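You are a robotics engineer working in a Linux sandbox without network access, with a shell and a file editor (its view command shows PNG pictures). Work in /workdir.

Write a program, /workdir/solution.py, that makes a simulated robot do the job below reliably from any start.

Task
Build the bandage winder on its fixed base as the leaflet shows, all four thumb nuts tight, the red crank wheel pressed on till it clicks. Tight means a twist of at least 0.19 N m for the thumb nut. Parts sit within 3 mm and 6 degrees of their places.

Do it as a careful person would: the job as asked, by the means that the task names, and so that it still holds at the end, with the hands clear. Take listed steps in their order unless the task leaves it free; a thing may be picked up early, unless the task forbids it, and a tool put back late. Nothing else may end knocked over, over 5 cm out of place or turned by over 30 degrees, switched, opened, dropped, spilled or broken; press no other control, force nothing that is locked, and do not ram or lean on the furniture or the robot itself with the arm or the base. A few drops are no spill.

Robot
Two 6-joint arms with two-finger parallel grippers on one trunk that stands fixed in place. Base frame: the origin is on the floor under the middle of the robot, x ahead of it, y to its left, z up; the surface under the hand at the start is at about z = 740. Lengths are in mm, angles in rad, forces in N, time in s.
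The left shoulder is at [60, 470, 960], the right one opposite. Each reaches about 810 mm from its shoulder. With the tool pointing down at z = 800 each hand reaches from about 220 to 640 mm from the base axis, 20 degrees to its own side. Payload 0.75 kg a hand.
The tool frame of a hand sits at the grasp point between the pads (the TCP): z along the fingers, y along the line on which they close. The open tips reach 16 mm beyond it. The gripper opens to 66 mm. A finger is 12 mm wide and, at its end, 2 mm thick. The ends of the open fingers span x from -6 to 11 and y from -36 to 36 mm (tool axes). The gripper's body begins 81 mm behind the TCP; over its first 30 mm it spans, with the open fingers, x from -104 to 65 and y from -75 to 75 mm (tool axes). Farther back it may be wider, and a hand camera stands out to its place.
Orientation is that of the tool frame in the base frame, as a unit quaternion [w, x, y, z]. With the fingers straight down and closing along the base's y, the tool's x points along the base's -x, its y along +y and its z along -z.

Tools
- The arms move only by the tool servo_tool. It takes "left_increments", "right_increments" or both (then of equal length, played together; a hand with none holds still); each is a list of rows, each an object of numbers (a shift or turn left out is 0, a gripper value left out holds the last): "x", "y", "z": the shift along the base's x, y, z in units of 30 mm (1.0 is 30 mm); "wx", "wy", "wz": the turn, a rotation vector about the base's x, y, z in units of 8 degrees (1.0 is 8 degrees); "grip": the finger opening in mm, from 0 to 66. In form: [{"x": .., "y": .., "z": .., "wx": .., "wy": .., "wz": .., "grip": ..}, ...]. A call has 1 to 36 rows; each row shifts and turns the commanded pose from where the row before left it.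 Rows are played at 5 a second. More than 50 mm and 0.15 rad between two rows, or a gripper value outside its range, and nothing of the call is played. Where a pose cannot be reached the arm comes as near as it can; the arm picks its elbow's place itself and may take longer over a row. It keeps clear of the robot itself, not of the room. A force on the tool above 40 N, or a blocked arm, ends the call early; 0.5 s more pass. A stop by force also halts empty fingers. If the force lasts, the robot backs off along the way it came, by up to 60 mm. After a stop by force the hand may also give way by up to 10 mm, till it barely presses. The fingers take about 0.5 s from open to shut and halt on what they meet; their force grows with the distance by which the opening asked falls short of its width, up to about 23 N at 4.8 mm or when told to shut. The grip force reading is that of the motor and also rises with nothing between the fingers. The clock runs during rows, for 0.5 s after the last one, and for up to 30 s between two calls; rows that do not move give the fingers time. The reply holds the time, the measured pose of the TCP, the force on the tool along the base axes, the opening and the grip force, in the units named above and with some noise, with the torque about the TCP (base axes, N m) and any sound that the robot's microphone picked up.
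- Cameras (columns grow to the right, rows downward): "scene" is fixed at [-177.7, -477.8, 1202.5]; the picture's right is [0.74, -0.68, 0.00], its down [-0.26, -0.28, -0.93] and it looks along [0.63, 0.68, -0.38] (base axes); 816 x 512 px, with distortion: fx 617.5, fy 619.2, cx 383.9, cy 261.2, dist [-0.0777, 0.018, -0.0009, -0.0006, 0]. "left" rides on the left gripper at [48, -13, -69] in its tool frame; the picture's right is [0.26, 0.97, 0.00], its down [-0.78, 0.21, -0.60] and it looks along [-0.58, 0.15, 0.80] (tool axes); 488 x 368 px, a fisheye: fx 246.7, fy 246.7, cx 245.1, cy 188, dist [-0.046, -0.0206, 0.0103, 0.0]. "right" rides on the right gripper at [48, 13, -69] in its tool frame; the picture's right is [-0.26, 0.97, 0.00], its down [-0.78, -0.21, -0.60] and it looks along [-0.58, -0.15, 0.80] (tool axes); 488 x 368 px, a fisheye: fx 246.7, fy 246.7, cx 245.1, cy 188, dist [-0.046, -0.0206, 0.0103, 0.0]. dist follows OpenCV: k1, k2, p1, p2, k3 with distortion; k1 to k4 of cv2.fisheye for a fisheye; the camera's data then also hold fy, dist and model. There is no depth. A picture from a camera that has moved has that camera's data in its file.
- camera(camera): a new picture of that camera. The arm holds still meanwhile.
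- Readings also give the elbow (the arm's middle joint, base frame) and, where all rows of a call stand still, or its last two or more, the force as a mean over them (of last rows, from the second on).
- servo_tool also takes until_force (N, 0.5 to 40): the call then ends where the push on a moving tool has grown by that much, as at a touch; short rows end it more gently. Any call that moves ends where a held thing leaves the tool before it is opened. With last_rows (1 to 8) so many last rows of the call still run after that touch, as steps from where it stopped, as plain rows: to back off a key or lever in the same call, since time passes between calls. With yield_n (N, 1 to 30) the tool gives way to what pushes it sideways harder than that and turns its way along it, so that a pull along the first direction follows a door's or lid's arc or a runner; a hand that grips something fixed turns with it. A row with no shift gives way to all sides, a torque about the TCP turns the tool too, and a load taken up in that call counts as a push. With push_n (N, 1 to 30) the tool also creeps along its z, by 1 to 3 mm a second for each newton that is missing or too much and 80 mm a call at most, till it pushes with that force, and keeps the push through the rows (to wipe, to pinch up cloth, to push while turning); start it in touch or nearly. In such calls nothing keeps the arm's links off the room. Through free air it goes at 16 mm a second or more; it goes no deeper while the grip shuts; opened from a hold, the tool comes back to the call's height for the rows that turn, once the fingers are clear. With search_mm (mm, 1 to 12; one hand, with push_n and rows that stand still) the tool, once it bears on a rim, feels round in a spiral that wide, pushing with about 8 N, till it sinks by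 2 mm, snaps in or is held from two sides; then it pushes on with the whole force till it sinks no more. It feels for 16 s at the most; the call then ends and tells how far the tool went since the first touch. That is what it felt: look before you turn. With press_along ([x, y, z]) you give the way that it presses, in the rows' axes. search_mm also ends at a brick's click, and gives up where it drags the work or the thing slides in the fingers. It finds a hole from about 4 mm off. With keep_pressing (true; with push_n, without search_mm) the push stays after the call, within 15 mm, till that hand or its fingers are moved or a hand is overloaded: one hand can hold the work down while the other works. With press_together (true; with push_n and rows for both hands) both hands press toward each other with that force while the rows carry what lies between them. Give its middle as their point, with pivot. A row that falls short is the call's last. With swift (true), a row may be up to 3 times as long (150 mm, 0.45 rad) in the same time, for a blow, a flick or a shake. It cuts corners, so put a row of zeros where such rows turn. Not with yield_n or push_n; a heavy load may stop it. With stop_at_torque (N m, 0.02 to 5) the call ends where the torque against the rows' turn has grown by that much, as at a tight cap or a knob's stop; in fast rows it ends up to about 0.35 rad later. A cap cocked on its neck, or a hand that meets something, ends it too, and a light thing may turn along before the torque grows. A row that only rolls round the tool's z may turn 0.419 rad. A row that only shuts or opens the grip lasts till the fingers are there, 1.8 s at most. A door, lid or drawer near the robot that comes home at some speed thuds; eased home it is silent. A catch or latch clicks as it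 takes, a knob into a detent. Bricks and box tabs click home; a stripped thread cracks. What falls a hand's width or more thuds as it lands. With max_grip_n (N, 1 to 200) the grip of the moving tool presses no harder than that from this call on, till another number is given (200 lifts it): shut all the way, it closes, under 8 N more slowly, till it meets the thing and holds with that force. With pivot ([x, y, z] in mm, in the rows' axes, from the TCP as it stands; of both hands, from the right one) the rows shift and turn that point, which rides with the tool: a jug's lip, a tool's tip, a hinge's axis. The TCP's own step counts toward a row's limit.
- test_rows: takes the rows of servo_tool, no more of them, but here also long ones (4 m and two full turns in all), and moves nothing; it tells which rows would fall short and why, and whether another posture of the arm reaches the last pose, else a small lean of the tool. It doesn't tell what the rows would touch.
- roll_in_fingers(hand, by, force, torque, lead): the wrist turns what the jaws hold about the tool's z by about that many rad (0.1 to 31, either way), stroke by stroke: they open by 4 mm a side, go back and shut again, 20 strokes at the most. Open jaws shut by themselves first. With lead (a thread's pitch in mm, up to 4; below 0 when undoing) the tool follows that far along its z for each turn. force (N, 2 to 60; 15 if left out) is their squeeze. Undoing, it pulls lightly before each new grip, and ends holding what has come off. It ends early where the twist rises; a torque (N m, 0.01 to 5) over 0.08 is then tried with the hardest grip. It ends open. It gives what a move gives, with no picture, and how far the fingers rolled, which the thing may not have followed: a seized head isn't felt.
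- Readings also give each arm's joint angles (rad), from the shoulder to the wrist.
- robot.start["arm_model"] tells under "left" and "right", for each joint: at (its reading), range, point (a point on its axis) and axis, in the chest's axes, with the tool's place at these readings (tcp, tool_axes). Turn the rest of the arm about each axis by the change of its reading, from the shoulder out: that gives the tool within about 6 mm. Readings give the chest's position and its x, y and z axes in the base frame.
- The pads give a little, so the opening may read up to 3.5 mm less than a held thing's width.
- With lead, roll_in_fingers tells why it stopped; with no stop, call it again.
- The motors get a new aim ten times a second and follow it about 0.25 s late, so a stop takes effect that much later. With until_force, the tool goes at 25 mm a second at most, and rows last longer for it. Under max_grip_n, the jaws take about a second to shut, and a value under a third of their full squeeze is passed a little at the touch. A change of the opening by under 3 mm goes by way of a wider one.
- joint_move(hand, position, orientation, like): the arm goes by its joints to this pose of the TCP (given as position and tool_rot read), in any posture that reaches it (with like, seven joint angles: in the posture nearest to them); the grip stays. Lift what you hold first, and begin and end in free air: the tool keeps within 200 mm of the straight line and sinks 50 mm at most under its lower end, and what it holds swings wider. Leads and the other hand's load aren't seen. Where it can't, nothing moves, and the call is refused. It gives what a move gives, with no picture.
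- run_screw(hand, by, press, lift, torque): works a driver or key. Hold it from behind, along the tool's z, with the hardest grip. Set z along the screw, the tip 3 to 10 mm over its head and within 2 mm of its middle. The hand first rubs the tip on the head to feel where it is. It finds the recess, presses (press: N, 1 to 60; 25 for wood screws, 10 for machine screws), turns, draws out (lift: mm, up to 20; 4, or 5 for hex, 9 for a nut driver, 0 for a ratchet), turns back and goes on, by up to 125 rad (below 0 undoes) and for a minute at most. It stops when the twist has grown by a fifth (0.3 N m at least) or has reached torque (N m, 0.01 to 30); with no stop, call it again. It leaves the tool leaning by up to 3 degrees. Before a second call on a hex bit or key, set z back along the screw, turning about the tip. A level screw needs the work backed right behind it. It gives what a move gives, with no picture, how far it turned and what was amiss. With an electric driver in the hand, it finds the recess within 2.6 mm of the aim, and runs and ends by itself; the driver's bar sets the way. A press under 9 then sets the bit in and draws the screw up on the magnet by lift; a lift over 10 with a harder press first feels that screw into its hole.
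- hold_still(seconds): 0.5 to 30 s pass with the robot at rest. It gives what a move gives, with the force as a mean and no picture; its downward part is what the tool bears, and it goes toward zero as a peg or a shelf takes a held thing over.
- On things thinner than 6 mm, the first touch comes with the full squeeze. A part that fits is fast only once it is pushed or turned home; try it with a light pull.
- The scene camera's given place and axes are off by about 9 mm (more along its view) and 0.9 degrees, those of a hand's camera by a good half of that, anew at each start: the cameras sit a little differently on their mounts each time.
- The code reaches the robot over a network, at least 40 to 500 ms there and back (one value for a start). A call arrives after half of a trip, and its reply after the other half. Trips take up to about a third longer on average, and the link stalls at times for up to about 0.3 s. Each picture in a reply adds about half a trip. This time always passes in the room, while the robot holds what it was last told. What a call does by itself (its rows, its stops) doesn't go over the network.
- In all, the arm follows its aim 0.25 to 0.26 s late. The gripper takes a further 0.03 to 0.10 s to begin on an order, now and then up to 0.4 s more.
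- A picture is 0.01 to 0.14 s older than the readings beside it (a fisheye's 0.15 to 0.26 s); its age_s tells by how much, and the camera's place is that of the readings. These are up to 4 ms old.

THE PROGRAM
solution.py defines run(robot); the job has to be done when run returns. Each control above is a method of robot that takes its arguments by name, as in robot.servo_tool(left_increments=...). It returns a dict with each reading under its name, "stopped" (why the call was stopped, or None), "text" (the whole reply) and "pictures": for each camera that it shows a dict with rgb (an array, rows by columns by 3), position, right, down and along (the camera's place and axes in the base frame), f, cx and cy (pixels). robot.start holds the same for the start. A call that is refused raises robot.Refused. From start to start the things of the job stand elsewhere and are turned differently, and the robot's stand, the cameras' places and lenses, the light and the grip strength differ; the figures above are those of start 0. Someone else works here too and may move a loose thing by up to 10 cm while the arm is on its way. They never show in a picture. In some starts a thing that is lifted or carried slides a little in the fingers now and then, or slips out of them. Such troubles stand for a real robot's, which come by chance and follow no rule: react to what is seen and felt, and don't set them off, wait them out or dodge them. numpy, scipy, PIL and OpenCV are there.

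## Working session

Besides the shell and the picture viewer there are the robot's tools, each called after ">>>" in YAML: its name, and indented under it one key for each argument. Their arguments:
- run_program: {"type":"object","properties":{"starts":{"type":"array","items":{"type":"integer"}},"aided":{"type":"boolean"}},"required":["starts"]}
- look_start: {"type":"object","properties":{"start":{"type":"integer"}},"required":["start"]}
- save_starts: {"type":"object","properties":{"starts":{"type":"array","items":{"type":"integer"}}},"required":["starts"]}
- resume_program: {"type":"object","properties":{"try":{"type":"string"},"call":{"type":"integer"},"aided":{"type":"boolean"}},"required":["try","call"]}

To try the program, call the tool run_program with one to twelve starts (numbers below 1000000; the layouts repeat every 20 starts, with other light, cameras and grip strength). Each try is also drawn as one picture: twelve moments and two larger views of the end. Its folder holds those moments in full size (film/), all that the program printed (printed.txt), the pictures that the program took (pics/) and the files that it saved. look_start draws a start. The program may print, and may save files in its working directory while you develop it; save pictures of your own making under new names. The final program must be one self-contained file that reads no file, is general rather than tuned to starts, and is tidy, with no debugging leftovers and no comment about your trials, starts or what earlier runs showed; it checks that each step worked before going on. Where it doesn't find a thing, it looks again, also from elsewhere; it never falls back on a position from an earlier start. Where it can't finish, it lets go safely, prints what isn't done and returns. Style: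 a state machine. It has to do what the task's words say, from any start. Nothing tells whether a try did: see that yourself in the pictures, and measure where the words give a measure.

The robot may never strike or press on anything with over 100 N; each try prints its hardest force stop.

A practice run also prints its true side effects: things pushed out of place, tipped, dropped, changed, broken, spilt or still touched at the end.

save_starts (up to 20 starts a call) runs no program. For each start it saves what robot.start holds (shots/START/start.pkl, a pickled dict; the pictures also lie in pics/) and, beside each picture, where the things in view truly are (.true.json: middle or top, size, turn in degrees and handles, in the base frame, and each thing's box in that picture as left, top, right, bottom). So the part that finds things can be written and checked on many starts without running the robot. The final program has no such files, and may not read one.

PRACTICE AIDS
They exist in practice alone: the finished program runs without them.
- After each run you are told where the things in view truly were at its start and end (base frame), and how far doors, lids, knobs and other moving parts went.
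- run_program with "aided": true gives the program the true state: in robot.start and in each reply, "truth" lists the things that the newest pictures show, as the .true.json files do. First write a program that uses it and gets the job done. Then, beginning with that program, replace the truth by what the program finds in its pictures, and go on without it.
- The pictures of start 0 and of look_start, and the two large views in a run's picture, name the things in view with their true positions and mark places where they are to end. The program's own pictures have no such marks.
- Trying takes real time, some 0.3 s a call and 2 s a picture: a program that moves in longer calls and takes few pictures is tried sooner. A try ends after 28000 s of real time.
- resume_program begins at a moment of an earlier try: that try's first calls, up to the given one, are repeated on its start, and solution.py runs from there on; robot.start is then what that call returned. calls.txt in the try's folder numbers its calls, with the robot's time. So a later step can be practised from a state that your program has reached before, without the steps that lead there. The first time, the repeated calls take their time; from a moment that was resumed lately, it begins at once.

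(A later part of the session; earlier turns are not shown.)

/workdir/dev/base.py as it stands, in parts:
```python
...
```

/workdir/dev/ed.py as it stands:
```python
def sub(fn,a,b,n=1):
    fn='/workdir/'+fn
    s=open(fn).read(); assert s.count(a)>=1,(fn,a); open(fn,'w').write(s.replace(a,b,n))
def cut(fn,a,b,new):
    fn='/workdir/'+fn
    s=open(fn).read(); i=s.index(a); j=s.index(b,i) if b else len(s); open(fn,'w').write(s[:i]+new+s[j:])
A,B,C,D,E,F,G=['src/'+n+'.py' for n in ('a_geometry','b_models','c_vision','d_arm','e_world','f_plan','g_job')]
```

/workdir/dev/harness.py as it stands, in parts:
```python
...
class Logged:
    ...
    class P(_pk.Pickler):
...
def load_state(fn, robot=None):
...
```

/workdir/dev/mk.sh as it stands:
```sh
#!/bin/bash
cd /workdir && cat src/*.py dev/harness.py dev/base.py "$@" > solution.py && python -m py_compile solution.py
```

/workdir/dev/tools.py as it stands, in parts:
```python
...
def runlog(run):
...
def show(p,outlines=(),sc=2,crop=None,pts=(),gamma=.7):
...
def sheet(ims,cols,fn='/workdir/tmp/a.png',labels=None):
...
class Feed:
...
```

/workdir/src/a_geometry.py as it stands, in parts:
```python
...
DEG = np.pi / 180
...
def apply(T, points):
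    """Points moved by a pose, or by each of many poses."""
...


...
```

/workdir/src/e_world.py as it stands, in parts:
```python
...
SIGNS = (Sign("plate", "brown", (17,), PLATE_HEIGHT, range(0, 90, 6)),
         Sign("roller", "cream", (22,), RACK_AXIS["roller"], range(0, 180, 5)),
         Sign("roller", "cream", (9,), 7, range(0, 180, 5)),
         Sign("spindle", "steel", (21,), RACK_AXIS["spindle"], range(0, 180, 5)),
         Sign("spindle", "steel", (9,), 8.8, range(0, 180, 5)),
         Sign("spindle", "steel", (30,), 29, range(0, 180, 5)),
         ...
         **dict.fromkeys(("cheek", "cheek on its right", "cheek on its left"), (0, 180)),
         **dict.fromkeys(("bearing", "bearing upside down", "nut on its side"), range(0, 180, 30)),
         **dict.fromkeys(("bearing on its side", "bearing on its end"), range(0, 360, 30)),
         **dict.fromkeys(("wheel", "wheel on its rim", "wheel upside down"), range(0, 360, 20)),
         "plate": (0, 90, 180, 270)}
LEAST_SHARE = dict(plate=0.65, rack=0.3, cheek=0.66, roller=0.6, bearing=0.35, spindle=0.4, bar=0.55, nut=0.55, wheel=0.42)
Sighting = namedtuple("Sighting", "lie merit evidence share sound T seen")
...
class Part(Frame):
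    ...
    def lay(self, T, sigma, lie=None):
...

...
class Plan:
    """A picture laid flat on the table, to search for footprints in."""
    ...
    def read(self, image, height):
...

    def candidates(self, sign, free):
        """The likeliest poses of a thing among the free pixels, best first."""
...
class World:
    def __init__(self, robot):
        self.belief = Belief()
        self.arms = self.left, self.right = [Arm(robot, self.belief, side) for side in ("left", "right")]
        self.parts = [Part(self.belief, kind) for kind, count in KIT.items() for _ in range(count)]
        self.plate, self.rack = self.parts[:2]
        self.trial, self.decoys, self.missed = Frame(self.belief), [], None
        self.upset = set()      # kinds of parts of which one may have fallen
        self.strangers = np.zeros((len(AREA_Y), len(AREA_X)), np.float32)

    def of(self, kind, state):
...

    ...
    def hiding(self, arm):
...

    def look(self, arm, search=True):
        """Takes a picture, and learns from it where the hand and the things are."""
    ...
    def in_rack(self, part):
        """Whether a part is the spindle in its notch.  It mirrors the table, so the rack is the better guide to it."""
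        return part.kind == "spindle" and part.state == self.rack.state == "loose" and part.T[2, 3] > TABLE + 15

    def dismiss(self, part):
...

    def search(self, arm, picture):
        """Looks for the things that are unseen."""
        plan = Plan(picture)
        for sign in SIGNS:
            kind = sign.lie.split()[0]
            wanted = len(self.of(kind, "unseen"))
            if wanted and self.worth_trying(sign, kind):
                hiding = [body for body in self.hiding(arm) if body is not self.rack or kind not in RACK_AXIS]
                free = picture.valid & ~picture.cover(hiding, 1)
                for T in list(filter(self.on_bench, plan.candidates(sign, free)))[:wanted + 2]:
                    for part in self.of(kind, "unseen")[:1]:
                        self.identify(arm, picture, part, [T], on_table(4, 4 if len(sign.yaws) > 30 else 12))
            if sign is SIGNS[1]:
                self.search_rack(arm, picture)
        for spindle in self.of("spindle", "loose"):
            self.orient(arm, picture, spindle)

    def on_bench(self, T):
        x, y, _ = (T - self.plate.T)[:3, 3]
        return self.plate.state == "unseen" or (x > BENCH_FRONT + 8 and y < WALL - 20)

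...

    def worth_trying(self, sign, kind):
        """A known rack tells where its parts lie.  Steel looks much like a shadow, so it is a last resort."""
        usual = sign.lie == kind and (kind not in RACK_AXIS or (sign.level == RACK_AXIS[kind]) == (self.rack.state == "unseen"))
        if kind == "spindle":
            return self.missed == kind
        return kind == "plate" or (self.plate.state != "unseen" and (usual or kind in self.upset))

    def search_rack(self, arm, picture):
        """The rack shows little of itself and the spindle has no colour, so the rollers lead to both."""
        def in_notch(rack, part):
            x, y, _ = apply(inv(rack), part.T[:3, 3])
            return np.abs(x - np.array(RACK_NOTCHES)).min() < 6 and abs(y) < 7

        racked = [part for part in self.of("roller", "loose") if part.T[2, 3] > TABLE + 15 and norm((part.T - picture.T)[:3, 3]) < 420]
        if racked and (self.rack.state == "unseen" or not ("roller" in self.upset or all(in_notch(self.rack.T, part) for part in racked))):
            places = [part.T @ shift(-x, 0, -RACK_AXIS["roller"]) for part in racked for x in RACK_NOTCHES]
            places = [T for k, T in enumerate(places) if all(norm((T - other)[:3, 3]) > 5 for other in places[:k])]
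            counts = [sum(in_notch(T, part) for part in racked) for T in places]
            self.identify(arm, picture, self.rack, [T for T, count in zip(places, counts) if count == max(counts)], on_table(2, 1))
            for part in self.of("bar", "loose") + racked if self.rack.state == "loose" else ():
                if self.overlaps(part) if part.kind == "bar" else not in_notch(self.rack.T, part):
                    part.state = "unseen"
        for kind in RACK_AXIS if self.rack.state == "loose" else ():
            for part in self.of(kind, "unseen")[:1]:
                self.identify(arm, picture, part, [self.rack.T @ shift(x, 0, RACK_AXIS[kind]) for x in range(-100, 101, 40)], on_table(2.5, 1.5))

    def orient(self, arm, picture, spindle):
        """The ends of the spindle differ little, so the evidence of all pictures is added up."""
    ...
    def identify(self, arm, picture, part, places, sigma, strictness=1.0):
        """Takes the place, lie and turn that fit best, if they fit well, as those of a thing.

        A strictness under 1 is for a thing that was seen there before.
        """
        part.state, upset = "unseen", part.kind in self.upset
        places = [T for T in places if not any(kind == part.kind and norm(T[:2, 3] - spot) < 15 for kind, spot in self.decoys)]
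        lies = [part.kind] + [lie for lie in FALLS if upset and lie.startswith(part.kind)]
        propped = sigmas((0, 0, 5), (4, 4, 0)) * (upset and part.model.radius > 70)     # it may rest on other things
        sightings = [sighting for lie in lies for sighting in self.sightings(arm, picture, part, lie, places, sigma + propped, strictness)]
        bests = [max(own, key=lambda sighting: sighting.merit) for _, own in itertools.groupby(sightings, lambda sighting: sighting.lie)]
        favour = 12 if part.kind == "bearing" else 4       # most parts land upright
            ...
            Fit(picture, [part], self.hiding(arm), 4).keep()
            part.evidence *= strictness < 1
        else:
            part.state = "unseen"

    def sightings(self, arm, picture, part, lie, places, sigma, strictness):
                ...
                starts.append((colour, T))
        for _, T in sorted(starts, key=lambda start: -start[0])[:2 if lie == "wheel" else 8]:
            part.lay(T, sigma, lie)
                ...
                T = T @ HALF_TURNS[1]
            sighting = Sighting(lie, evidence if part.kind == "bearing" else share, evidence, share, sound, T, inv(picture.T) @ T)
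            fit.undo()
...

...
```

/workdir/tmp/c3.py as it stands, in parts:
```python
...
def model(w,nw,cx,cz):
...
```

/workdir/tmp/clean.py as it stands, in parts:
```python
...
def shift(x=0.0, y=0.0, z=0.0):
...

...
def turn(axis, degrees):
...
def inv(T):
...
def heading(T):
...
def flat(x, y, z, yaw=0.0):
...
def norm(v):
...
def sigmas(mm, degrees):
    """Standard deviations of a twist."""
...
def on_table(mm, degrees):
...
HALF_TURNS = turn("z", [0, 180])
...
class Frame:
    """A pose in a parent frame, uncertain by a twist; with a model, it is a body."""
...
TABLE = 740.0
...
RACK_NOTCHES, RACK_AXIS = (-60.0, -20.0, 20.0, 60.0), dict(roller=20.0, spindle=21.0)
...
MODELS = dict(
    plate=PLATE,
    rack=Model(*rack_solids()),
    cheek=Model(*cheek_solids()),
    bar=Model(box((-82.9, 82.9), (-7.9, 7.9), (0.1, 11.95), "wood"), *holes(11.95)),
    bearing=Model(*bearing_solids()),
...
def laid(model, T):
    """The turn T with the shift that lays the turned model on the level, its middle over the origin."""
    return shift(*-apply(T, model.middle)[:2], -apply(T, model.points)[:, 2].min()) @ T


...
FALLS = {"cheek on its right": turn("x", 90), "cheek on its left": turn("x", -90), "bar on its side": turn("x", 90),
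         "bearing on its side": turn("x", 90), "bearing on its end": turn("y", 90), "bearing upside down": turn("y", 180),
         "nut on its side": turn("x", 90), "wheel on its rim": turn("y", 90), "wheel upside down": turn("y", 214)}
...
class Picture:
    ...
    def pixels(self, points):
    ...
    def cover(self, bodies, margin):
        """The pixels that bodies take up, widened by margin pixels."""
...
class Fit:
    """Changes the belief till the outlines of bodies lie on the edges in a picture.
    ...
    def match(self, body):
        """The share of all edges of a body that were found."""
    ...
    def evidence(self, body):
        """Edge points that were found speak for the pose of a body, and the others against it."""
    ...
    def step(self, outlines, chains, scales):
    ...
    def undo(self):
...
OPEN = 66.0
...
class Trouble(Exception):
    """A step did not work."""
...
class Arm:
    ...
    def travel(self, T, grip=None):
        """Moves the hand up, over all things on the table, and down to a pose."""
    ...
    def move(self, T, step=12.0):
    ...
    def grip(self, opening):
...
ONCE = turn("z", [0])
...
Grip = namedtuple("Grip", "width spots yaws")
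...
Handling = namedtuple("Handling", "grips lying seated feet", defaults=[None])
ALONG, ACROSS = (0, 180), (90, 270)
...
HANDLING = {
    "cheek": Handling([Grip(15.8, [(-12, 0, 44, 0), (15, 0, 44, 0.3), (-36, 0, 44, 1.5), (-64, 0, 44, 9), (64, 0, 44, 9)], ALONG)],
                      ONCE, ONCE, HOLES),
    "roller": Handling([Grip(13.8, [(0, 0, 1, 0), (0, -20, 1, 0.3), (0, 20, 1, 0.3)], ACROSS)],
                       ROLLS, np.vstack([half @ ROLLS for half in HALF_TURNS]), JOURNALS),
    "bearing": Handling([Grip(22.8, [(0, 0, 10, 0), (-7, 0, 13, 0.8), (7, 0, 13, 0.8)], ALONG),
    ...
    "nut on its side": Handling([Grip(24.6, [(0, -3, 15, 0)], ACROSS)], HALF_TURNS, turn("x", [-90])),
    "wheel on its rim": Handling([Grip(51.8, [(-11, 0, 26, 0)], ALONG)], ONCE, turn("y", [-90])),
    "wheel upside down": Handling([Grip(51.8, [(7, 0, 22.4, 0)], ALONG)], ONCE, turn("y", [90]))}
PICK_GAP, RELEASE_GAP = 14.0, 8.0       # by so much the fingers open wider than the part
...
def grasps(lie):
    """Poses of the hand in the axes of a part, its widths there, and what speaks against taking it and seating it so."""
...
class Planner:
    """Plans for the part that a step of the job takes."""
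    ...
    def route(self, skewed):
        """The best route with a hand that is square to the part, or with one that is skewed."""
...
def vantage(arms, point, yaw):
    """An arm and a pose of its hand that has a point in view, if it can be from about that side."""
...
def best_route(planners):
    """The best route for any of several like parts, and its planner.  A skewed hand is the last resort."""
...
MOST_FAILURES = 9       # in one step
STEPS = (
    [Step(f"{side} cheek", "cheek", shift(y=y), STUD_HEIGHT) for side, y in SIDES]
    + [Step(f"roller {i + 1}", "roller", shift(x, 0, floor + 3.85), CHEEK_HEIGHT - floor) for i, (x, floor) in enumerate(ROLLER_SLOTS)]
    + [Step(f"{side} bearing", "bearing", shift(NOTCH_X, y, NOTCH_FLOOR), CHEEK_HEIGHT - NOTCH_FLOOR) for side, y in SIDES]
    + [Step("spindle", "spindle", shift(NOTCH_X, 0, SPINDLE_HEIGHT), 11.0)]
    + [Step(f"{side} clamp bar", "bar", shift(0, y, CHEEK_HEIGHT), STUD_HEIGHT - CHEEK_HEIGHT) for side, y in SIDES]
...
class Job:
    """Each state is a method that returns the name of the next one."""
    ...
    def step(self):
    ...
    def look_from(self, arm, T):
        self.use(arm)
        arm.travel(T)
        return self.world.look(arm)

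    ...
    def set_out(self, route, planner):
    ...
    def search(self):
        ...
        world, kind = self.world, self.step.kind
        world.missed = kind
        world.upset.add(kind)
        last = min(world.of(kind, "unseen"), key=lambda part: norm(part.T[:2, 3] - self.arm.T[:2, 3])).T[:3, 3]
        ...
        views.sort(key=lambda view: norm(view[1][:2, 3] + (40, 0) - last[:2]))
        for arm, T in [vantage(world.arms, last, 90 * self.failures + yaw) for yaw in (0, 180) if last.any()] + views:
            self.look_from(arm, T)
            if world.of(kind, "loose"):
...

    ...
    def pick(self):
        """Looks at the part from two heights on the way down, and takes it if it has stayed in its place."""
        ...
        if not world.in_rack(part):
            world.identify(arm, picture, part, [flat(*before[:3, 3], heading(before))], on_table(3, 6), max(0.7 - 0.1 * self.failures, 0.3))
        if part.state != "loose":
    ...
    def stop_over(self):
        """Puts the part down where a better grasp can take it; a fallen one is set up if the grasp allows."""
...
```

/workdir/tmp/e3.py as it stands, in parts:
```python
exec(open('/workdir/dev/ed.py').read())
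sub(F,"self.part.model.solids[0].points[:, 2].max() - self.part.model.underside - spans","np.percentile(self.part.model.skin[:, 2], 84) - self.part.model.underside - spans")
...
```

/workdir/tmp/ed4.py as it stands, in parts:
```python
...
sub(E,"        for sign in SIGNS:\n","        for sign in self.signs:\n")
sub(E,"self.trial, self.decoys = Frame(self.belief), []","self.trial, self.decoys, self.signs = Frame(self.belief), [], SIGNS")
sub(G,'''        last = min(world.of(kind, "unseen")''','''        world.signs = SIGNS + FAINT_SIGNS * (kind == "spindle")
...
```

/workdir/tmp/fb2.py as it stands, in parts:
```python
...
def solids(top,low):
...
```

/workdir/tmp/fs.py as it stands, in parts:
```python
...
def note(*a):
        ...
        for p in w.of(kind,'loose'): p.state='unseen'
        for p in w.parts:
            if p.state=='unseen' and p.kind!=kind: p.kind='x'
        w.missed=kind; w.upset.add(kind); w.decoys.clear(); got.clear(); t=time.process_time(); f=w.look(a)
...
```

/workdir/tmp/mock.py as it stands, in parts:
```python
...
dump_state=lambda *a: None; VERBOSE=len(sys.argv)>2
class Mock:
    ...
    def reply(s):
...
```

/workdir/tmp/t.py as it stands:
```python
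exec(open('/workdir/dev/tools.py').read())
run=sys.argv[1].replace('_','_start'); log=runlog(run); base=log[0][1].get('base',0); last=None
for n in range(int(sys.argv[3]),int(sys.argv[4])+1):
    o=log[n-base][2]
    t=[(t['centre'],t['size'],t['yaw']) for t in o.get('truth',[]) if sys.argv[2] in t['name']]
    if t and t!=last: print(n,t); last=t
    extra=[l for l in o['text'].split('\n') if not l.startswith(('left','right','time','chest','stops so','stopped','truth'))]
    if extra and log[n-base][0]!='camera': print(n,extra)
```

```bash
cd /workdir && python - <<'E'
exec(open('/workdir/dev/ed.py').read())
cut(E,'''    def search(self, arm, picture):''','''    def on_bench''','''    def search(self, arm, picture):
        """Looks for the things that are unseen."""
        plan = Plan(picture)
        for sign in SIGNS:
            kind = sign.lie.split()[0]
            wanted = len(self.of(kind, "unseen"))
            if wanted and self.worth_trying(sign, kind):
                free = picture.valid & ~picture.cover(self.hiding(arm), 1)
                for T in list(filter(self.on_bench, plan.candidates(sign, free)))[:wanted + 2]:
                    for part in self.of(kind, "unseen")[:1]:
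                        self.identify(arm, picture, part, [T], on_table(4, 4 if len(sign.yaws) > 30 else 12))
            if sign is SIGNS[1]:
                self.search_rack(arm, picture)
        for part in self.parts:
            if part.kind in RACK_AXIS and part.kind in self.upset and part.state == "unseen":
                self.search_askew(arm, plan, part)
        for spindle in self.of("spindle", "loose"):
            self.orient(arm, picture, spindle)

''')
cut(E,'''    def worth_trying''','''    def search_rack''','''    def worth_trying(self, sign, kind):
        """The rollers lead to the rack, and a known rack tells where its parts lie."""
        if kind in RACK_AXIS:
            return sign is SIGNS[1] and self.plate.state != self.rack.state == "unseen"
        return kind == "plate" or (self.plate.state != "unseen" and (sign.lie == kind or kind in self.upset))

    def search_askew(self, arm, plan, part):
        """A roller or the spindle that fell may rest on the table or anywhere on the rack, also with one end only."""
        picture, places = plan.picture, []
        free = picture.valid & ~picture.cover([body for body in self.hiding(arm) if body is not self.rack], 1)
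        for sign in SIGNS:
            if sign.lie == part.kind:
                near = [T for T in plan.candidates(sign, free) if self.on_bench(T) and norm((T - picture.T)[:3, 3]) < 350]
                places += [T @ turn("x", tilt) @ shift(y=along) for T in near[:2] for along in (0, -12, 12)
                           for tilt in ((0, -8, 8) if sign.level == RACK_AXIS[part.kind] else (0,))]
        places = [T @ HALF_TURNS[int(T[:3, 1] @ part.T[:3, 1] < 0)] for T in places]
        self.identify(arm, picture, part, places, on_table(4, 4))

''')
sub(E,'''            for part in self.of(kind, "unseen")[:1]:
                self.identify(arm, picture, part, [self.rack.T''','''            for part in self.of(kind, "unseen")[:1] if kind not in self.upset else ():
                self.identify(arm, picture, part, [self.rack.T''')
sub(E,'''propped = sigmas((0, 0, 5), (4, 4, 0))''','''propped = sigmas((0, 0, 7), (4, 4, 0))''')
sub(E,'''[:2 if lie == "wheel" else 8]:''','''[:dict(wheel=2, spindle=30).get(lie, 8)]:''')
sub(E,'''            sighting = Sighting(lie, evidence if part.kind == "bearing" else share, evidence, share, sound, T, inv(picture.T) @ T)''',
'''            merit = evidence if part.kind == "bearing" or (part.kind in RACK_AXIS and part.kind in self.upset) else share
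            sighting = Sighting(lie, merit, evidence, share, sound and (part.kind != "spindle" or merit > 0), T, inv(picture.T) @ T)''')
sub(E,'''        return part.kind == "spindle" and part.state == self.rack.state == "loose" and part.T[2, 3] > TABLE + 15
''','''        return part.kind == "spindle" and part.state == self.rack.state == "loose" and "spindle" not in self.upset
''')
sub(E,'''            part.evidence *= strictness < 1
''','''            part.evidence *= strictness < 1 or upset
''')
sub(E,"self.trial, self.decoys, self.missed = Frame(self.belief), [], None","self.trial, self.decoys = Frame(self.belief), []")
sub(G,"        world.missed = kind\n","")
sub(G,'''            world.identify(arm, picture, part, [flat(*before[:3, 3], heading(before))], on_table''','''            place = before if part.kind in RACK_AXIS else flat(*before[:3, 3], heading(before))
            world.identify(arm, picture, part, [place], on_table''')
E
grep -n "missed" src/*.py | grep -v "fingers missed"
python - <<'E'
s=open('/workdir/tmp/fs.py').read()
s=s.replace("        for p in w.parts:\n","        if kind=='spindle':\n          for p in w.of('roller','loose'):\n            if min(norm(p.T[:2,3]-t['centre'][:2]) for t in r.now['truth'] if 'roller' in t['name'])>8: p.state='unseen'\n        for p in w.parts:\n")
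open('/workdir/tmp/fs.py','w').write(s)
E
export OMP_NUM_THREADS=1; (python tmp/fs.py spindle 021_1:312-330 021_2:404-424 > tmp/f1.txt 2>&1 & python tmp/fs.py spindle 021_5:440-460 021_6:296-316 > tmp/f2.txt 2>&1; wait); cat tmp/f1.txt tmp/f2.txt | sed 's/array//g; s/\.0\b//g' | tr -d "[]()',"
```

```text
1 312 580 343 761 -171 FOUND spindle 584. 344. 761. 9 0 52 0.69 582. 354. 761. 4.1
1 314 580 343 761 -171 FOUND spindle 584. 344. 760. 10 0 44 0.81 582. 354. 760. 3.8
1 317 580 343 761 -171 FOUND spindle 583. 344. 762. 10 1 46 0.77 579. 355. 764. 7.6
1 319 580 343 761 -171    1.5
1 321 580 343 761 -171    1.7
1 323 580 343 761 -171 FOUND spindle 582. 344. 760. 11 -1 14 0.54 580. 354. 760. 3.9
1 325 580 343 761 -171   -16 0.21 392. 131. 769. 3.9
1 327 580 343 761 -171    3
1 330 580 343 761 -171   -10 0.19 389. 131. 762. 5.2
2 404 588 343 761 4 FOUND spindle 591. 341. 761. 6 1 7 0.45 589. 351. 761. 6.1
2 406 588 343 761 4 FOUND spindle 588. 339. 757. 5 6 18 0.61 587. 349. 758. 3.6
2 409 588 343 761 4 FOUND spindle 578. 340. 771. 4 -1 31 0.73 578. 350. 769. 7.7
2 411 588 343 761 4   -11 0.21 435. 309. 748. 2
2 413 588 343 761 4   -19 0.13 248. 408. 750. 3.6
2 415 588 343 761 4 FOUND spindle 588. 340. 760. 4 1 21 0.61 587. 351. 761. 4.3
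2 417 588 343 761 4   -7 0.21 387. 131. 761. 6.4
2 419 588 343 761 4    1.3
2 422 588 343 761 4    2.2
2 424 588 343 761 4    3
5 440 583 352 770 -6 FOUND spindle 584. 356. 764. 3 -10 26 0.47 584. 365. 761. 6
5 442 583 352 770 -6   -2 0.39 578. 360. 764. 2.9
5 445 583 352 770 -6 FOUND spindle 581. 352. 771. 3 0 30 0.54 579. 364. 772. 4.8
5 447 583 352 770 -6    1.4
5 449 583 352 770 -6   -15 0.3 437. 393. 763. 3.6
5 451 583 352 770 -6 FOUND spindle 582. 374. 757. -179 2 13 0.48 581. 365. 757. 3.4
5 453 583 352 770 -6   -9 0 392. 128. 749. 5.5
5 455 583 352 770 -6    1.4
5 458 583 352 770 -6   -12 0.14 382. 147. 766. 3.9
5 460 583 352 770 -6    1.7
6 296 551 439 762 17 FOUND spindle 550. 441. 759. 12 9 33 0.7 551. 449. 761. 6.4
6 298 551 439 762 17 FOUND spindle 547. 437. 769. 9 0 16 0.42 546. 444. 771. 4.4
6 301 551 439 762 17 FOUND spindle 554. 438. 755. 13 8 44 0.75 552. 446. 758. 6.7
6 303 551 439 762 17   -11 0.15 502. 415. 763. 3.7
6 305 551 439 762 17    1.7
6 307 551 439 762 17 FOUND spindle 550. 441. 762. 13 6 33 0.67 549. 451. 763. 6.3
6 309 551 439 762 17   -15 0.22 387. 135. 769. 4.9
6 311 551 439 762 17    3.5
6 314 551 439 762 17    2.6
6 316 551 439 762 17    1.8
```

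```bash
cd /workdir && python - <<'E'
exec(open('/workdir/dev/ed.py').read())
sub(E,'''        picture, places = plan.picture, []
''','''        picture, places = plan.picture, self.notches(part.kind)
''')
sub(E,'''        for kind in RACK_AXIS if self.rack.state == "loose" else ():
            for part in self.of(kind, "unseen")[:1] if kind not in self.upset else ():
                self.identify(arm, picture, part, [self.rack.T @ shift(x, 0, RACK_AXIS[kind]) for x in range(-100, 101, 40)], on_table(2.5, 1.5))
''','''        for kind in RACK_AXIS:
            for part in self.of(kind, "unseen")[:1] if kind not in self.upset else ():
                self.identify(arm, picture, part, self.notches(kind), on_table(2.5, 1.5))

    def notches(self, kind):
        """Where the rack has room for a part, even if its own place was mistaken by a notch."""
        return [self.rack.T @ shift(x, 0, RACK_AXIS[kind]) for x in range(-100, 101, 40) if self.rack.state == "loose"]
''')
sub(E,"dict(wheel=2, spindle=30)","dict(wheel=2, spindle=36)")
E
export OMP_NUM_THREADS=1; (python tmp/fs.py roller 021_1:186-197 021_2:222-233 021_6:296-301 > tmp/f1.txt 2>&1 & python tmp/fs.py roller 021_5:195-206 021_6:161-172  021_5:440-445 > tmp/f2.txt 2>&1; wait); cat tmp/f1.txt tmp/f2.txt | sed 's/array//g; s/\.0\b//g' | tr -d "[]()',"
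```

```text
1 192 447 321 747 11 519 341 760 11 559 348 760 11   40 0.56 564. 351. 757. 6.8
1 194 447 321 747 11 519 341 760 11 559 348 760 11 FOUND roller 524. 341. 759. 11 1 64 0.93 524. 341. 760. 6
1 196 447 321 747 11 519 341 760 11 559 348 760 11   70 0.56 524. 340. 761. 6.4
2 228 449 330 747 4 526 342 760 4 566 345 760 4 FOUND roller 526. 340. 759. 4 2 45 0.86 526. 340. 759. 6.7
2 230 449 330 747 4 526 342 760 4 566 345 760 4 FOUND roller 526. 340. 760. 4 0 58 0.75 526. 340. 761. 5.7
2 232 449 330 747 4 526 342 760 4 566 345 760 4   71 0.48 527. 335. 761. 6.3
6 296 474 401 759 64 524 398 760 17 466 119 786 0 FOUND roller 523. 399. 757. 15 5 roller 475. 404. 761. 21 8 43 0.94 523. 399. 757. 4.2
6 298 474 401 759 64 524 398 760 17 466 119 786 0 FOUND roller 526. 400. 756. 17 0 roller 474. 403. 761. 18 9 31 0.91 525. 399. 759. 4.6
6 301 474 401 759 64 524 398 760 17 466 119 786 0 FOUND roller 526. 400. 759. 17 -1 38 0.89 525. 400. 759. 5
5 201 455 370 760 2 495 371 760 2 524 384 758 -179 FOUND roller 494. 368. 759. 1 2 roller 524. 382. 760. 10 3 roller 454. 367. 756. 4 -4 49 0.91 524. 382. 761. 7.4
5 203 455 370 760 2 495 371 760 2 524 384 758 -179 FOUND roller 495. 368. 758. 1 2 roller 455. 367. 759. 1 1 64 0.96 495. 368. 759. 5.9
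5 205 455 370 760 2 495 371 760 2 524 384 758 -179   68 0.58 495. 368. 760. 6.7
6 167 476 402 759 63 528 399 760 17 566 410 760 17 FOUND roller 566. 412. 763. 17 -2 roller 477. 404. 759. 18 10 roller 528. 400. 763. 17 -3 49 0.97 565. 412. 764. 6
6 169 476 402 759 63 528 399 760 17 566 410 760 17 FOUND roller 566. 412. 759. 17 1 roller 528. 400. 760. 17 1 55 0.79 566. 412. 760. 5.7
6 171 476 402 759 63 528 399 760 17 566 410 760 17 FOUND roller 566. 412. 761. 17 0 74 0.87 566. 412. 761. 5.9
5 440 454 370 760 2 467 121 786 0 522 384 758 -179 FOUND roller 451. 367. 757. 2 1 28 0.86 454. 368. 761. 4.3
5 442 454 370 760 2 467 121 786 0 522 384 758 -179 FOUND roller 456. 367. 751. 1 -7 roller 523. 382. 758. 10 7 38 0.96 455. 367. 755. 4.3
5 445 454 370 760 2 467 121 786 0 522 384 758 -179 FOUND roller 524. 382. 753. 7 1 roller 454. 369. 758. 1 -1 39 0.84 524. 382. 755. 5.3
```

```bash
cd /workdir && for x in "2 257 272" "6 197 280" "6 691 770"; do set -- $x; echo == $1; awk -v a=$2 -v b=$3 '{n=substr($1,2,length($1)-2)+0; if(n>=a&&n<=b) print}' runs/021_start$1/notes.txt | grep -E "identify (bear|whee)|seen|near|TROUBLE the|FAULT|width" | tr -d "[]()'," | cut -c1-150 | head -42; done; python tmp/t.py 021_6 bearing 205 280;  python tmp/t.py 021_6 wheel 700 769; python tmp/t.py 021_2 bearing 264 322
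```

```text
== 2
257 FAULT bearing tilt 1 50
266 identify bearing  22 0.55  on its side -4 0.35  on its end 18 0.67  upside down 33 0.7 288. 503. 740. True
268 identify bearing  27 0.55  on its side -7 0.22  on its end 16 0.39  upside down 46 0.8 288. 502. 740. True
268   seen loose bearing upside down 0.08 0.09 0.   0.   0.   0.44
268 TROUBLE the bearing is not where it was
== 6
197 FAULT bearing tilt 1 10
206 identify bearing  -10 0.2  on its side 4 0.44  on its end 25 0.75  upside down -3 0.31 299. 175. 740. True
208 identify bearing  56 0.93  on its side 0 0.29  on its end 6 0.49  upside down 56 0.91 617. 264. 740. True
208   seen loose bearing  0.04  0.48  0.    0.    0.   -1.09
210   near 0.92  1.27  0.17  0.32 -0.13  0.19 -0.02
213   width 22.7 19.6
228 identify bearing  -5 0.4  on its side -7 0.35  on its end 38 0.81  upside down -8 0.3 299. 177. 740. True
228   seen loose bearing on its end  -0.03   0.68   0.     0.     0.   179.8 
228 TROUBLE the bearing is not where it was
234 identify bearing  -4 0.39  on its side -4 0.35  on its end 42 0.77  upside down 2 0.34 299. 177. 740. True
234   seen loose bearing on its end   -0.03   -0.52    0.     -0.     -0.   -179.57
234 TROUBLE the bearing is not where it was
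240 identify bearing  -8 0.38  on its side -8 0.35  on its end 39 0.78  upside down -8 0.25 299. 177. 740. True
240   seen loose bearing on its end   0.02   0.52   0.     0.     0.   179.71
240 TROUBLE the bearing is not where it was
246 identify bearing  -7 0.38  on its side -5 0.39  on its end 49 0.88  upside down -4 0.35 299. 177. 740. True
246   seen loose bearing on its end -0.01 -0.11  0.    0.    0.    0.22
248   near 0.86 -0.61 -0.16 -0.52  0.03 -0.04  0.01
251   width 22.7 20.5
252 FAULT bearing tilt -1 10
261 identify bearing  -13 0.27  on its side -2 0.26  on its end 3 0.47  upside down 8 0.47 268. 154. 740. True
263 identify bearing  -2 0.16  on its side -18 0.04  on its end 6 0.46  upside down 18 0.34 269. 154. 740. True
263   seen loose bearing upside down 0.42 0.36 0.   0.   0.   0.24
265   near 0.62  0.7   0.08  0.71 -0.08  0.06  0.11
268   width 22.6 19.5
276 identify bearing  -5 0.46  on its side 3 0.37  on its end 45 0.76  upside down -9 0.34 443. 384. 740. True
279 identify bearing  -6 0.38  on its side -2 0.33  on its end 33 0.71  upside down -4 0.34 442. 381. 740. True
279   seen loose bearing on its end  -0.25  -0.59   0.     0.     0.   178.89
279 TROUBLE the bearing is not where it was
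== 6
691 FAULT wheel tilt 1 40
700 identify wheel  -28 0.03  on its rim -19 0.11  upside down -11 0.12 249. 621. 740. False
700 identify wheel  -26 0.07  on its rim -1 0.35  upside down -14 0.21 262. 611. 740. False
702 identify wheel  -30 0.08  on its rim -8 0.22  upside down -10 0.14 256. 611. 740. False
702 identify wheel  -31 0.08  on its rim -8 0.29  upside down -15 0.19 265. 609. 740. False
705 identify wheel  -15 0.14  on its rim -7 0.23  upside down -18 0.16 255. 605. 740. False
707 identify wheel  -15 0.1  on its rim -3 0.32  upside down -10 0.18 251. 617. 740. False
732 identify wheel  -32 0.03  on its rim 11 0.58  upside down -20 0.12 242. 593. 740. True
734 identify wheel  -43 0.02  on its rim -17 0.24  upside down -24 0.14 241. 594. 740. True
734   seen loose wheel on its rim -0.1  -0.52  0.    0.    0.    0.06
736   near 0.0  0.69  0.1  -8.3   0.13 -0.05  0.07
736 TROUBLE the wheel is not where it was
741 identify wheel  -41 0.02  on its rim -19 0.24  upside down -33 0.13 241. 594. 740. True
741   seen loose wheel on its rim -0.03  0.46  0.    0.    0.    1.79
743   near 0.0 -0.03  0.41 -8.85 -0.05 -0.2  -0.13
743 TROUBLE the wheel is not where it was
748 identify wheel  -40 0.04  on its rim -16 0.25  upside down -30 0.12 241. 594. 740. True
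748   seen loose wheel on its rim -0.27  0.14  0.    0.    0.    0.81
750   near 0.37  0.25 -1.12 -8.33  0.09  0.13 -0.14
755   width 53.1 20.2
767 identify wheel  -35 0.01  on its rim -11 0.27  upside down -27 0.15 317. 260. 740. True
767   seen loose wheel on its rim -0.66 -0.24  0.    0.    0.    0.5 
769   near 0.0  0.34  0.58 -0.63 -0.18 -0.14 -0.04
769 TROUBLE the wheel is not where it was
205 [([299.0, 175.0, 756.0], [23.0, 32.0, 20.0], -176.0), ([617.0, 263.0, 750.0], [23.0, 32.0, 20.0], -136.0)]
208 [([617.0, 263.0, 750.0], [23.0, 32.0, 20.0], -136.0)]
214 [([618.0, 263.0, 777.0], [23.0, 32.0, 20.0], -136.0)]
215 [([526.0, 189.0, 865.0], [23.0, 32.0, 20.0], -90.0)]
217 [([525.0, 190.0, 834.0], [23.0, 32.0, 20.0], -90.0)]
219 [([526.0, 190.0, 828.0], [23.0, 32.0, 20.0], -90.0)]
220 [([526.0, 190.0, 819.0], [23.0, 32.0, 20.0], -90.0)]
222 [([527.0, 189.0, 804.0], [23.0, 32.0, 20.0], -90.0)]
228 [([299.0, 175.0, 756.0], [23.0, 32.0, 20.0], -176.0), ([527.0, 189.0, 804.0], [23.0, 32.0, 20.0], -90.0)]
252 [([298.0, 176.0, 784.0], [23.0, 32.0, 20.0], -176.0), ([527.0, 189.0, 804.0], [23.0, 32.0, 20.0], -90.0)]
253 [([298.0, 176.0, 793.0], [23.0, 32.0, 20.0], -175.0), ([527.0, 189.0, 804.0], [23.0, 32.0, 20.0], -90.0)]
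254 [([273.0, 187.0, 797.0], [23.0, 32.0, 20.0], -176.0), ([527.0, 189.0, 804.0], [23.0, 32.0, 20.0], -90.0)]
255 [([269.0, 152.0, 750.0], [23.0, 32.0, 20.0], 159.0), ([527.0, 189.0, 804.0], [23.0, 32.0, 20.0], -90.0)]
269 [([269.0, 152.0, 778.0], [23.0, 32.0, 20.0], 159.0), ([527.0, 189.0, 804.0], [23.0, 32.0, 20.0], -90.0)]
270 [([439.0, 378.0, 780.0], [23.0, 32.0, 20.0], 150.0), ([527.0, 189.0, 804.0], [23.0, 32.0, 20.0], -90.0)]
272 [([441.0, 377.0, 764.0], [23.0, 32.0, 20.0], 150.0), ([527.0, 189.0, 804.0], [23.0, 32.0, 20.0], -90.0)]
273 [([441.0, 377.0, 757.0], [23.0, 32.0, 20.0], 150.0), ([527.0, 189.0, 804.0], [23.0, 32.0, 20.0], -90.0)]
274 [([442.0, 379.0, 756.0], [23.0, 32.0, 20.0], 150.0), ([527.0, 189.0, 804.0], [23.0, 32.0, 20.0], -90.0)]
700 [([260.0, 607.0, 766.0], [52.0, 52.0, 44.0], -50.0)]
756 [([260.0, 606.0, 796.0], [52.0, 52.0, 44.0], -50.0)]
757 [([322.0, 232.0, 791.0], [52.0, 52.0, 44.0], -169.0)]
758 [([322.0, 233.0, 790.0], [52.0, 52.0, 44.0], -169.0)]
760 [([319.0, 233.0, 773.0], [52.0, 52.0, 44.0], -180.0)]
761 [([319.0, 233.0, 766.0], [52.0, 52.0, 44.0], -180.0)]
762 [([316.0, 234.0, 766.0], [52.0, 52.0, 44.0], -179.0)]
763 [([315.0, 234.0, 766.0], [52.0, 52.0, 44.0], 180.0)]
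264 [([667.0, 287.0, 750.0], [23.0, 32.0, 20.0], -175.0), ([289.0, 504.0, 750.0], [23.0, 32.0, 20.0], 74.0)]
278 [([667.0, 287.0, 750.0], [23.0, 32.0, 20.0], -175.0), ([288.0, 504.0, 750.0], [23.0, 32.0, 20.0], 74.0)]
279 [([667.0, 287.0, 750.0], [23.0, 32.0, 20.0], -175.0), ([289.0, 504.0, 779.0], [23.0, 32.0, 20.0], 73.0)]
280 [([667.0, 287.0, 750.0], [23.0, 32.0, 20.0], -175.0), ([439.0, 289.0, 801.0], [23.0, 32.0, 20.0], 0.0)]
281 [([667.0, 287.0, 750.0], [23.0, 32.0, 20.0], -175.0), ([439.0, 290.0, 779.0], [23.0, 32.0, 20.0], 0.0)]
283 [([667.0, 287.0, 750.0], [23.0, 32.0, 20.0], -175.0), ([444.0, 291.0, 770.0], [23.0, 32.0, 20.0], 0.0)]
284 [([667.0, 287.0, 750.0], [23.0, 32.0, 20.0], -175.0), ([449.0, 290.0, 765.0], [23.0, 32.0, 20.0], 1.0)]
285 [([667.0, 287.0, 750.0], [23.0, 32.0, 20.0], -175.0), ([442.0, 289.0, 763.0], [23.0, 32.0, 20.0], 1.0)]
286 [([667.0, 287.0, 750.0], [23.0, 32.0, 20.0], -175.0), ([421.0, 296.0, 751.0], [23.0, 32.0, 20.0], 172.0)]
295 [([667.0, 287.0, 750.0], [23.0, 32.0, 20.0], -175.0), ([421.0, 296.0, 752.0], [23.0, 32.0, 20.0], 145.0)]
296 [([667.0, 287.0, 750.0], [23.0, 32.0, 20.0], -175.0), ([420.0, 296.0, 779.0], [23.0, 32.0, 20.0], -15.0)]
297 [([667.0, 287.0, 750.0], [23.0, 32.0, 20.0], -175.0), ([409.0, 382.0, 845.0], [23.0, 32.0, 20.0], -3.0)]
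298 [([667.0, 287.0, 750.0], [23.0, 32.0, 20.0], -175.0), ([410.0, 383.0, 776.0], [23.0, 32.0, 20.0], -44.0)]
299 [([667.0, 287.0, 750.0], [23.0, 32.0, 20.0], -175.0), ([410.0, 383.0, 776.0], [23.0, 32.0, 20.0], -43.0)]
300 [([667.0, 287.0, 750.0], [23.0, 32.0, 20.0], -175.0), ([409.0, 382.0, 759.0], [23.0, 32.0, 20.0], -31.0)]
301 [([667.0, 287.0, 750.0], [23.0, 32.0, 20.0], -175.0), ([409.0, 382.0, 752.0], [23.0, 32.0, 20.0], -41.0)]
302 [([667.0, 287.0, 750.0], [23.0, 32.0, 20.0], -175.0), ([409.0, 382.0, 751.0], [23.0, 32.0, 20.0], -21.0)]
312 [([667.0, 287.0, 750.0], [23.0, 32.0, 20.0], -175.0), ([409.0, 381.0, 752.0], [23.0, 32.0, 20.0], -103.0)]
313 [([667.0, 287.0, 750.0], [23.0, 32.0, 20.0], -175.0), ([409.0, 382.0, 780.0], [23.0, 32.0, 20.0], -32.0)]
314 [([667.0, 287.0, 750.0], [23.0, 32.0, 20.0], -175.0), ([413.0, 405.0, 892.0], [23.0, 32.0, 20.0], 110.0)]
315 [([667.0, 287.0, 750.0], [23.0, 32.0, 20.0], -175.0), ([410.0, 411.0, 776.0], [23.0, 32.0, 20.0], 90.0)]
317 [([667.0, 287.0, 750.0], [23.0, 32.0, 20.0], -175.0), ([410.0, 412.0, 757.0], [23.0, 32.0, 20.0], 90.0)]
318 [([667.0, 287.0, 750.0], [23.0, 32.0, 20.0], -175.0), ([410.0, 412.0, 750.0], [23.0, 32.0, 20.0], 90.0)]
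```

```bash
cd /workdir && cat > tmp/fb3.py <<'E'
exec(open('/workdir/dev/tools.py').read())
ims=[]; lab=[]
for s,n,kind,R in [(6,228,'bearing',35),(6,234,'bearing',35),(6,279,'bearing',35),(6,734,'wheel',70),(6,767,'wheel',70),(6,769,'wheel',70)]:
    run=f'021_start{s}'; log=runlog(run); r=Feed(); r.now=log[n][2]; w=load_state(f'runs/{run}/pre/{n:04d}.pkl',r); a=getattr(w,log[n][1]['camera'])
    part=min(w.of(kind,'loose'),key=lambda p:norm(p.T[:2,3]-a.T[:2,3])); lie=part.lie; pic=w.look(a,False).picture; b=part.T
    c=pic.pixels(b[:3,3]+(0,0,20))[0]; crop=(c[0]-R,c[1]-R,c[0]+R,c[1]+R); ims.append(show(pic,[],sc=140/R,crop=crop)); lab.append(n)
    for h in HALF_TURNS:
        part.lay(b@h,on_table(3,6),lie); f=Fit(pic,[part],w.hiding(a),10); ims.append(show(pic,[f.outlines[part]],sc=140/R,crop=crop)); lab.append(round(f.evidence(part))); f.undo()
sheet(ims,6,labels=lab)
E
OMP_NUM_THREADS=1 python tmp/fb3.py
```

```text
(no output)
```

View /workdir/tmp/a.png

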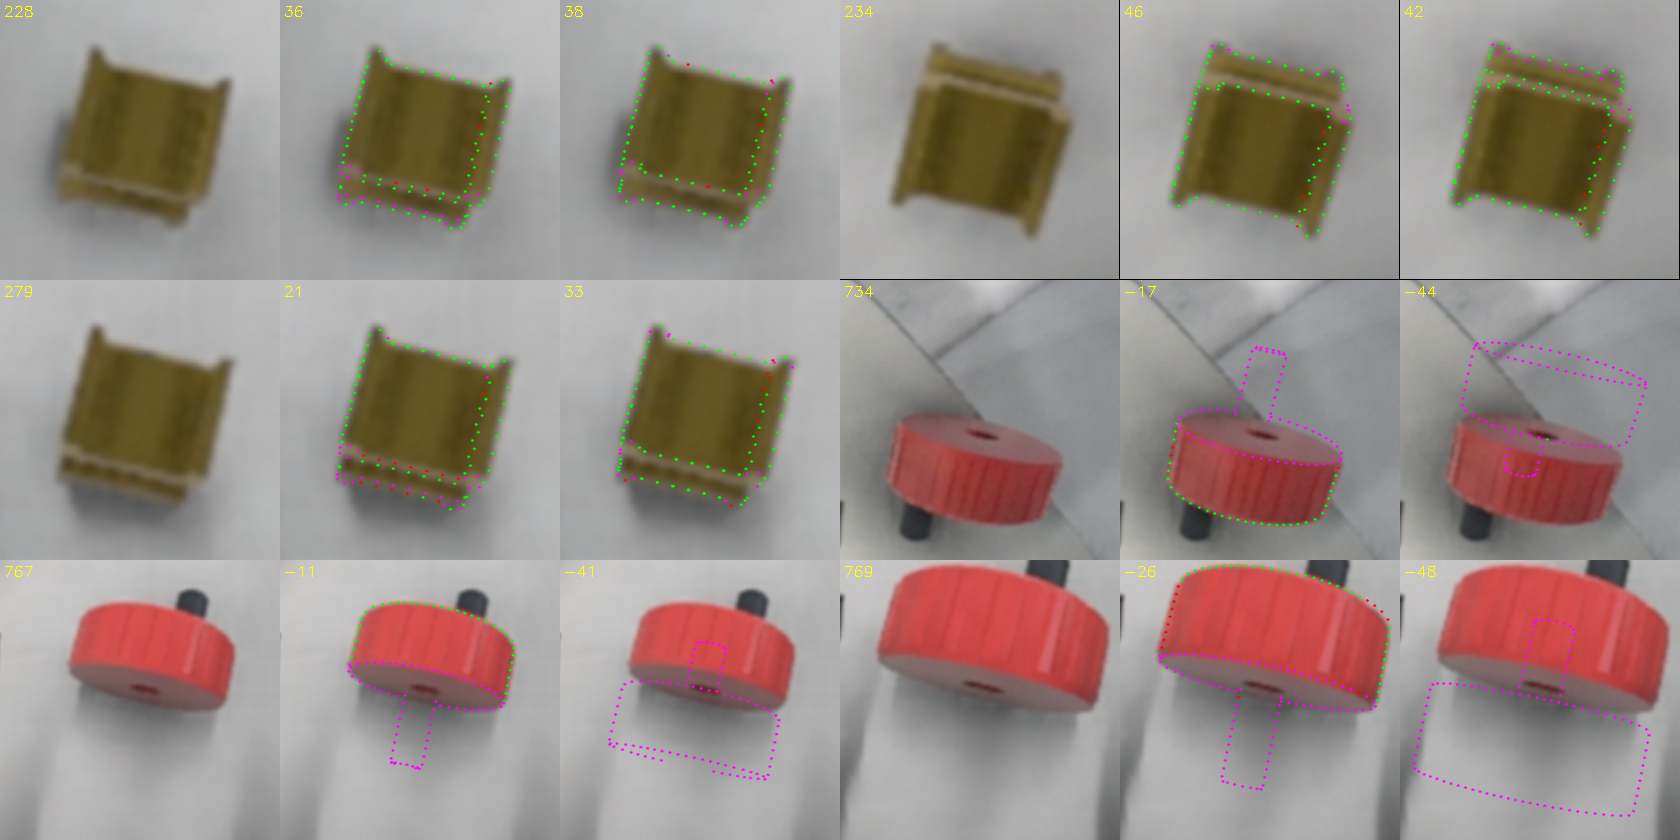

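```bash
cd /workdir && sed -n 60,120p src/a_geometry.py | grep -A4 "def heading\|def wrap\|def on_table"; python - <<'E'
exec(open('/workdir/dev/ed.py').read())
sub(B,'''    """The turn T with the shift that lays the turned model on the level, its middle over the origin."""
    return shift(*-apply(T, model.middle)[:2], -apply(T, model.points)[:, 2].min()) @ T''','''    """The turn T with the shift that lays the turned model on the level, the middle of its main colour over the origin."""
    body = apply(T, np.vstack([solid.points for solid in model.solids if solid.material == model.solids[0].material]))
    return shift(*-(body.min(axis=0) + body.max(axis=0))[:2] / 2, -apply(T, model.points)[:, 2].min()) @ T''')
sub(F,"[(-11, 0, 26, 0)]","[(1.5, 0, 26, 0)]")
sub(F,"[(7, 0, 22.4, 0)]","[(0, 0, 22.4, 0)]")
sub(E,'''         **dict.fromkeys(("bearing", "bearing upside down", "nut on its side"), range(0, 180, 30)),
         **dict.fromkeys(("bearing on its side", "bearing on its end"), range(0, 360, 30)),
''','''         **dict.fromkeys(("bearing", "bearing on its end", "bearing upside down", "nut on its side"), range(0, 180, 30)),
''')
sub(E,'''         "plate": (0, 90, 180, 270)}''','''         "bearing on its side": range(0, 360, 30), "plate": (0, 90, 180, 270)}''')
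sub(E,'''            merit = evidence if part.kind == "bearing" or (part.kind in RACK_AXIS and part.kind in self.upset) else share
            sighting = Sighting(lie, merit, evidence, share, sound and (part.kind != "spindle" or merit > 0), T, inv(picture.T) @ T)''',
'''            merit = evidence if part.kind == "bearing" else share
            if part.kind in RACK_AXIS and part.kind in self.upset:
                sound = sound and (evidence > 0 or strictness < 1)
                merit = evidence if sound else -np.inf
            sighting = Sighting(lie, merit, evidence, share, sound, T, inv(picture.T) @ T)''')
sub(G,'''        for arm, T in [vantage(world.arms, last, 90 * self.failures + yaw) for yaw in (0, 180) if last.any()] + views:
            self.look_from(arm, T)''','''        for arm, T in [vantage(world.arms, last, 45 * self.failures + yaw) for yaw in (0, 90, 180) if last.any()] + views:
            self.look_from(arm, T)''')
sub(G,'''        arm.travel(T)
        return self.world.look(arm)''','''        arm.travel(T, grip=OPEN if arm.width < OPEN - 4 else None)
        return self.world.look(arm)''')
E
cat > dev/x21.py <<'E'
LIMIT=2600
KEEP=[0,1,2,3,4,5,6,7,9,10]
DROPS={'roller 1':1,'roller 2':1,'roller 3':2,'spindle':3}
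def fault(job,rng):
    arm=job.arm; z=rng.choice([0,40,90]); G=shift(rng.uniform(-10,10),rng.uniform(-8,8),z)@arm.T@turn('y',rng.uniform(-6,6))@turn('z',rng.uniform(-4,4))
    note('FAULT',job.part.kind,z); arm.move(G,15); arm.grip(arm.width+5); arm.grip(0); raise Trouble('dropped on purpose')
def flip(job):
    w=job.world; part=min(w.of('nut','loose'),key=lambda p:norm(p.T[:2,3]-(380,200))); keep=World.identify,HANDLING['nut on its side']; World.identify=lambda *a,**k:None
    FALLS['nut fake']=np.eye(4); MODELS['nut fake']=MODELS['nut']; HANDLING['nut fake']=Handling([Grip(24.6,[(0,0,11,0)],ACROSS)],turn('z',range(0,360,30)),turn('x',[90]))
    HANDLING['nut on its side']=Handling([Grip(24.6,[(0,3,15,0)],ACROSS)],ONCE,turn('x',[90])); grasps.cache_clear()
    part.lie='nut fake'
    for lie in ('nut on its side','nut'):
        job.set_out(*best_route([Planner(w,part,job.step)])); job.pick(); 
        so=job.planner.stopover; got=[]; job.planner.stopover=lambda *a:(got.append(so(*a)),got[-1])[1]
        job.stop_over(); P=got[-1][1]; part.lay(flat(*apply(P,part.model.middle)[:2],TABLE,np.arctan2(P[1,0],P[0,0])/DEG),on_table(4,8),lie); f=w.look(job.arm,False); note('FLIP',lie,f.match(part),job.route.direct)
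    World.identify,HANDLING['nut on its side']=keep; del FALLS['nut fake']; grasps.cache_clear(); job.failures=0
    job.route=job.planner=None
    return job.set_out(*best_route([Planner(w,part,job.step)]))
def run(robot):
    job=None; done={}; rng=np.random.default_rng(int(abs(robot.start['left_position'][0]*1000+robot.start['right_position'][1]*77)))
    try:
        r=Logged(robot); job,state=Job(r),'survey'; job.todo=[STEPS[k] for k in KEEP]
        while state:
            now=max(a.reply['time'] for a in job.world.arms)
            note('STATE',state,job.step.name if job.todo else '',round(now),round(_time.process_time()))
            job.next=state; dump_state(job,f'state_{Logged.count:04d}_{state}.pkl')
            try:
                was=state
                if state=='choose' and job.todo and job.step.kind=='nut' and 'flip' not in done: done['flip']=1; state=flip(job); continue
                state=getattr(job,state)()
                if was=='pick' and job.part.kind==job.step.kind and done.get(job.step.name,0)<DROPS.get(job.step.name,0): done[job.step.name]=done.get(job.step.name,0)+1; job.failures=0; fault(job,rng)
                if was=='run_down': state='finish'
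            except (Trouble,robot.Refused) as e:
                note('TROUBLE',e); print(f'Trouble in {was} at {round(now)}: {str(e)[:60]}') if 'purpose' not in str(e) else 0; job.failures+=1; state='recover' if job.part else 'survey'
            if state and state!='finish' and job.failures>4 and job.todo and job.step.kind!='cheek' and not job.arm.load:
                print('GIVE UP',job.step.name); job.todo.pop(0); job.failures=0; job.place=None; state='choose'
            if state and (job.failures>MOST_FAILURES or now>LIMIT): state='finish'
    except Exception: note(_tb.format_exc()); print(_tb.format_exc()[-400:])
E
cat > tmp/m2.py <<'E'
src=open('/workdir/tmp/mock.py').read().split("until=")[0]; exec(src)
w.left.wall=697; job.todo=STEPS[10:]; VERBOSE=True
print(flip(job))
E
X=x21 OMP_NUM_THREADS=1 python tmp/m2.py 1 2>&1 | cut -c1-150 | tail -22; dev/mk.sh dev/x21.py
```

```text
def heading(T):
    return np.arctan2(T[1, 0], T[0, 0]) / DEG


def flat(x, y, z, yaw=0.0):
--
def wrap(degrees, period=360.0):
    return (degrees + period / 2) % period - period / 2


def ramp(x, low, high):
--
def on_table(mm, degrees):
    return sigmas((mm, mm, 0), (0, 0, degrees))


DOWN = turn("y", 180)       # the tool pointing down, its camera toward the robot
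route nut fake 1.2 left True False [318.02 230.45 756.05] [ 0.28  0.59 -0.75] 0.0 24.6
  seen loose nut fake [0. 0. 0. 0. 0. 0.]
  near 1.0 [ 0.64 -1.13  1.99 -0.3  -0.17 -0.  ]
  at [ 0.24 -0.37  0.65 -0.08 -0.06 -0.  ]
  width 24.1 20
stopover 0.24 [286.01 -46.91 752.12] 150.0 True
  look 1.0 1.0 24.1 
  down [ 0.66 -0.74  3.89 -0.19 -0.17 -0.01]
FLIP nut on its side 1.0 True
route nut on its side 3.69 right False False [290.4  -39.31 765.  ] [ 0.  0. -1.] 0.0 24.6
  seen loose nut on its side [0. 0. 0. 0. 0. 0.]
  near 1.0 [ 0.62  1.35  3.71  0.42 -0.2  -0.01]
  at [ 0.21  0.58  1.29  0.15 -0.05 -0.01]
  width 24.1 20
stopover 1.34 [ 350. -220.  740.] -150.0 False
  look 1.0 1.0 24.1 
  down [ 0.53  0.4   2.66  0.1  -0.16  0.01]
FLIP nut 1.0 False
route nut 5.03 right False False [ 348.7  -223.57  761.  ] [-0. -0. -1.] 0.0 24.6
pick
```

```bash
cd /workdir && python - <<'E'
s=open('/workdir/dev/x21.py').read()
s=s.replace("    for lie in ('nut on its side','nut'):\n","    while part.lie!='nut':\n")
s=s.replace("job.stop_over(); P=","job.stop_over(); lie={'nut fake':'nut on its side','nut on its side':'nut'}[part.lie] if job.route.direct else part.lie; P=")
open('/workdir/dev/x21.py','w').write(s)
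E
X=x21 OMP_NUM_THREADS=1 timeout 100 python tmp/m2.py 1 2>&1 | grep -E "FLIP|route|Error" | cut -c1-150 | tail -22; dev/mk.sh dev/x21.py
```

```text
route nut fake 1.2 left True False [318.02 230.45 756.05] [ 0.28  0.59 -0.75] 0.0 24.6
FLIP nut on its side 1.0 True
route nut on its side 3.69 right False False [290.4  -39.31 765.  ] [ 0.  0. -1.] 0.0 24.6
FLIP nut on its side 1.0 False
route nut on its side 1.19 right True False [ 356.21 -230.76  760.05] [-0.33  0.57 -0.75] 0.0 24.6
FLIP nut 1.0 True
route nut 5.04 right False False [ 531.9  -276.71  761.  ] [ 0.  0. -1.] 0.0 24.6
```

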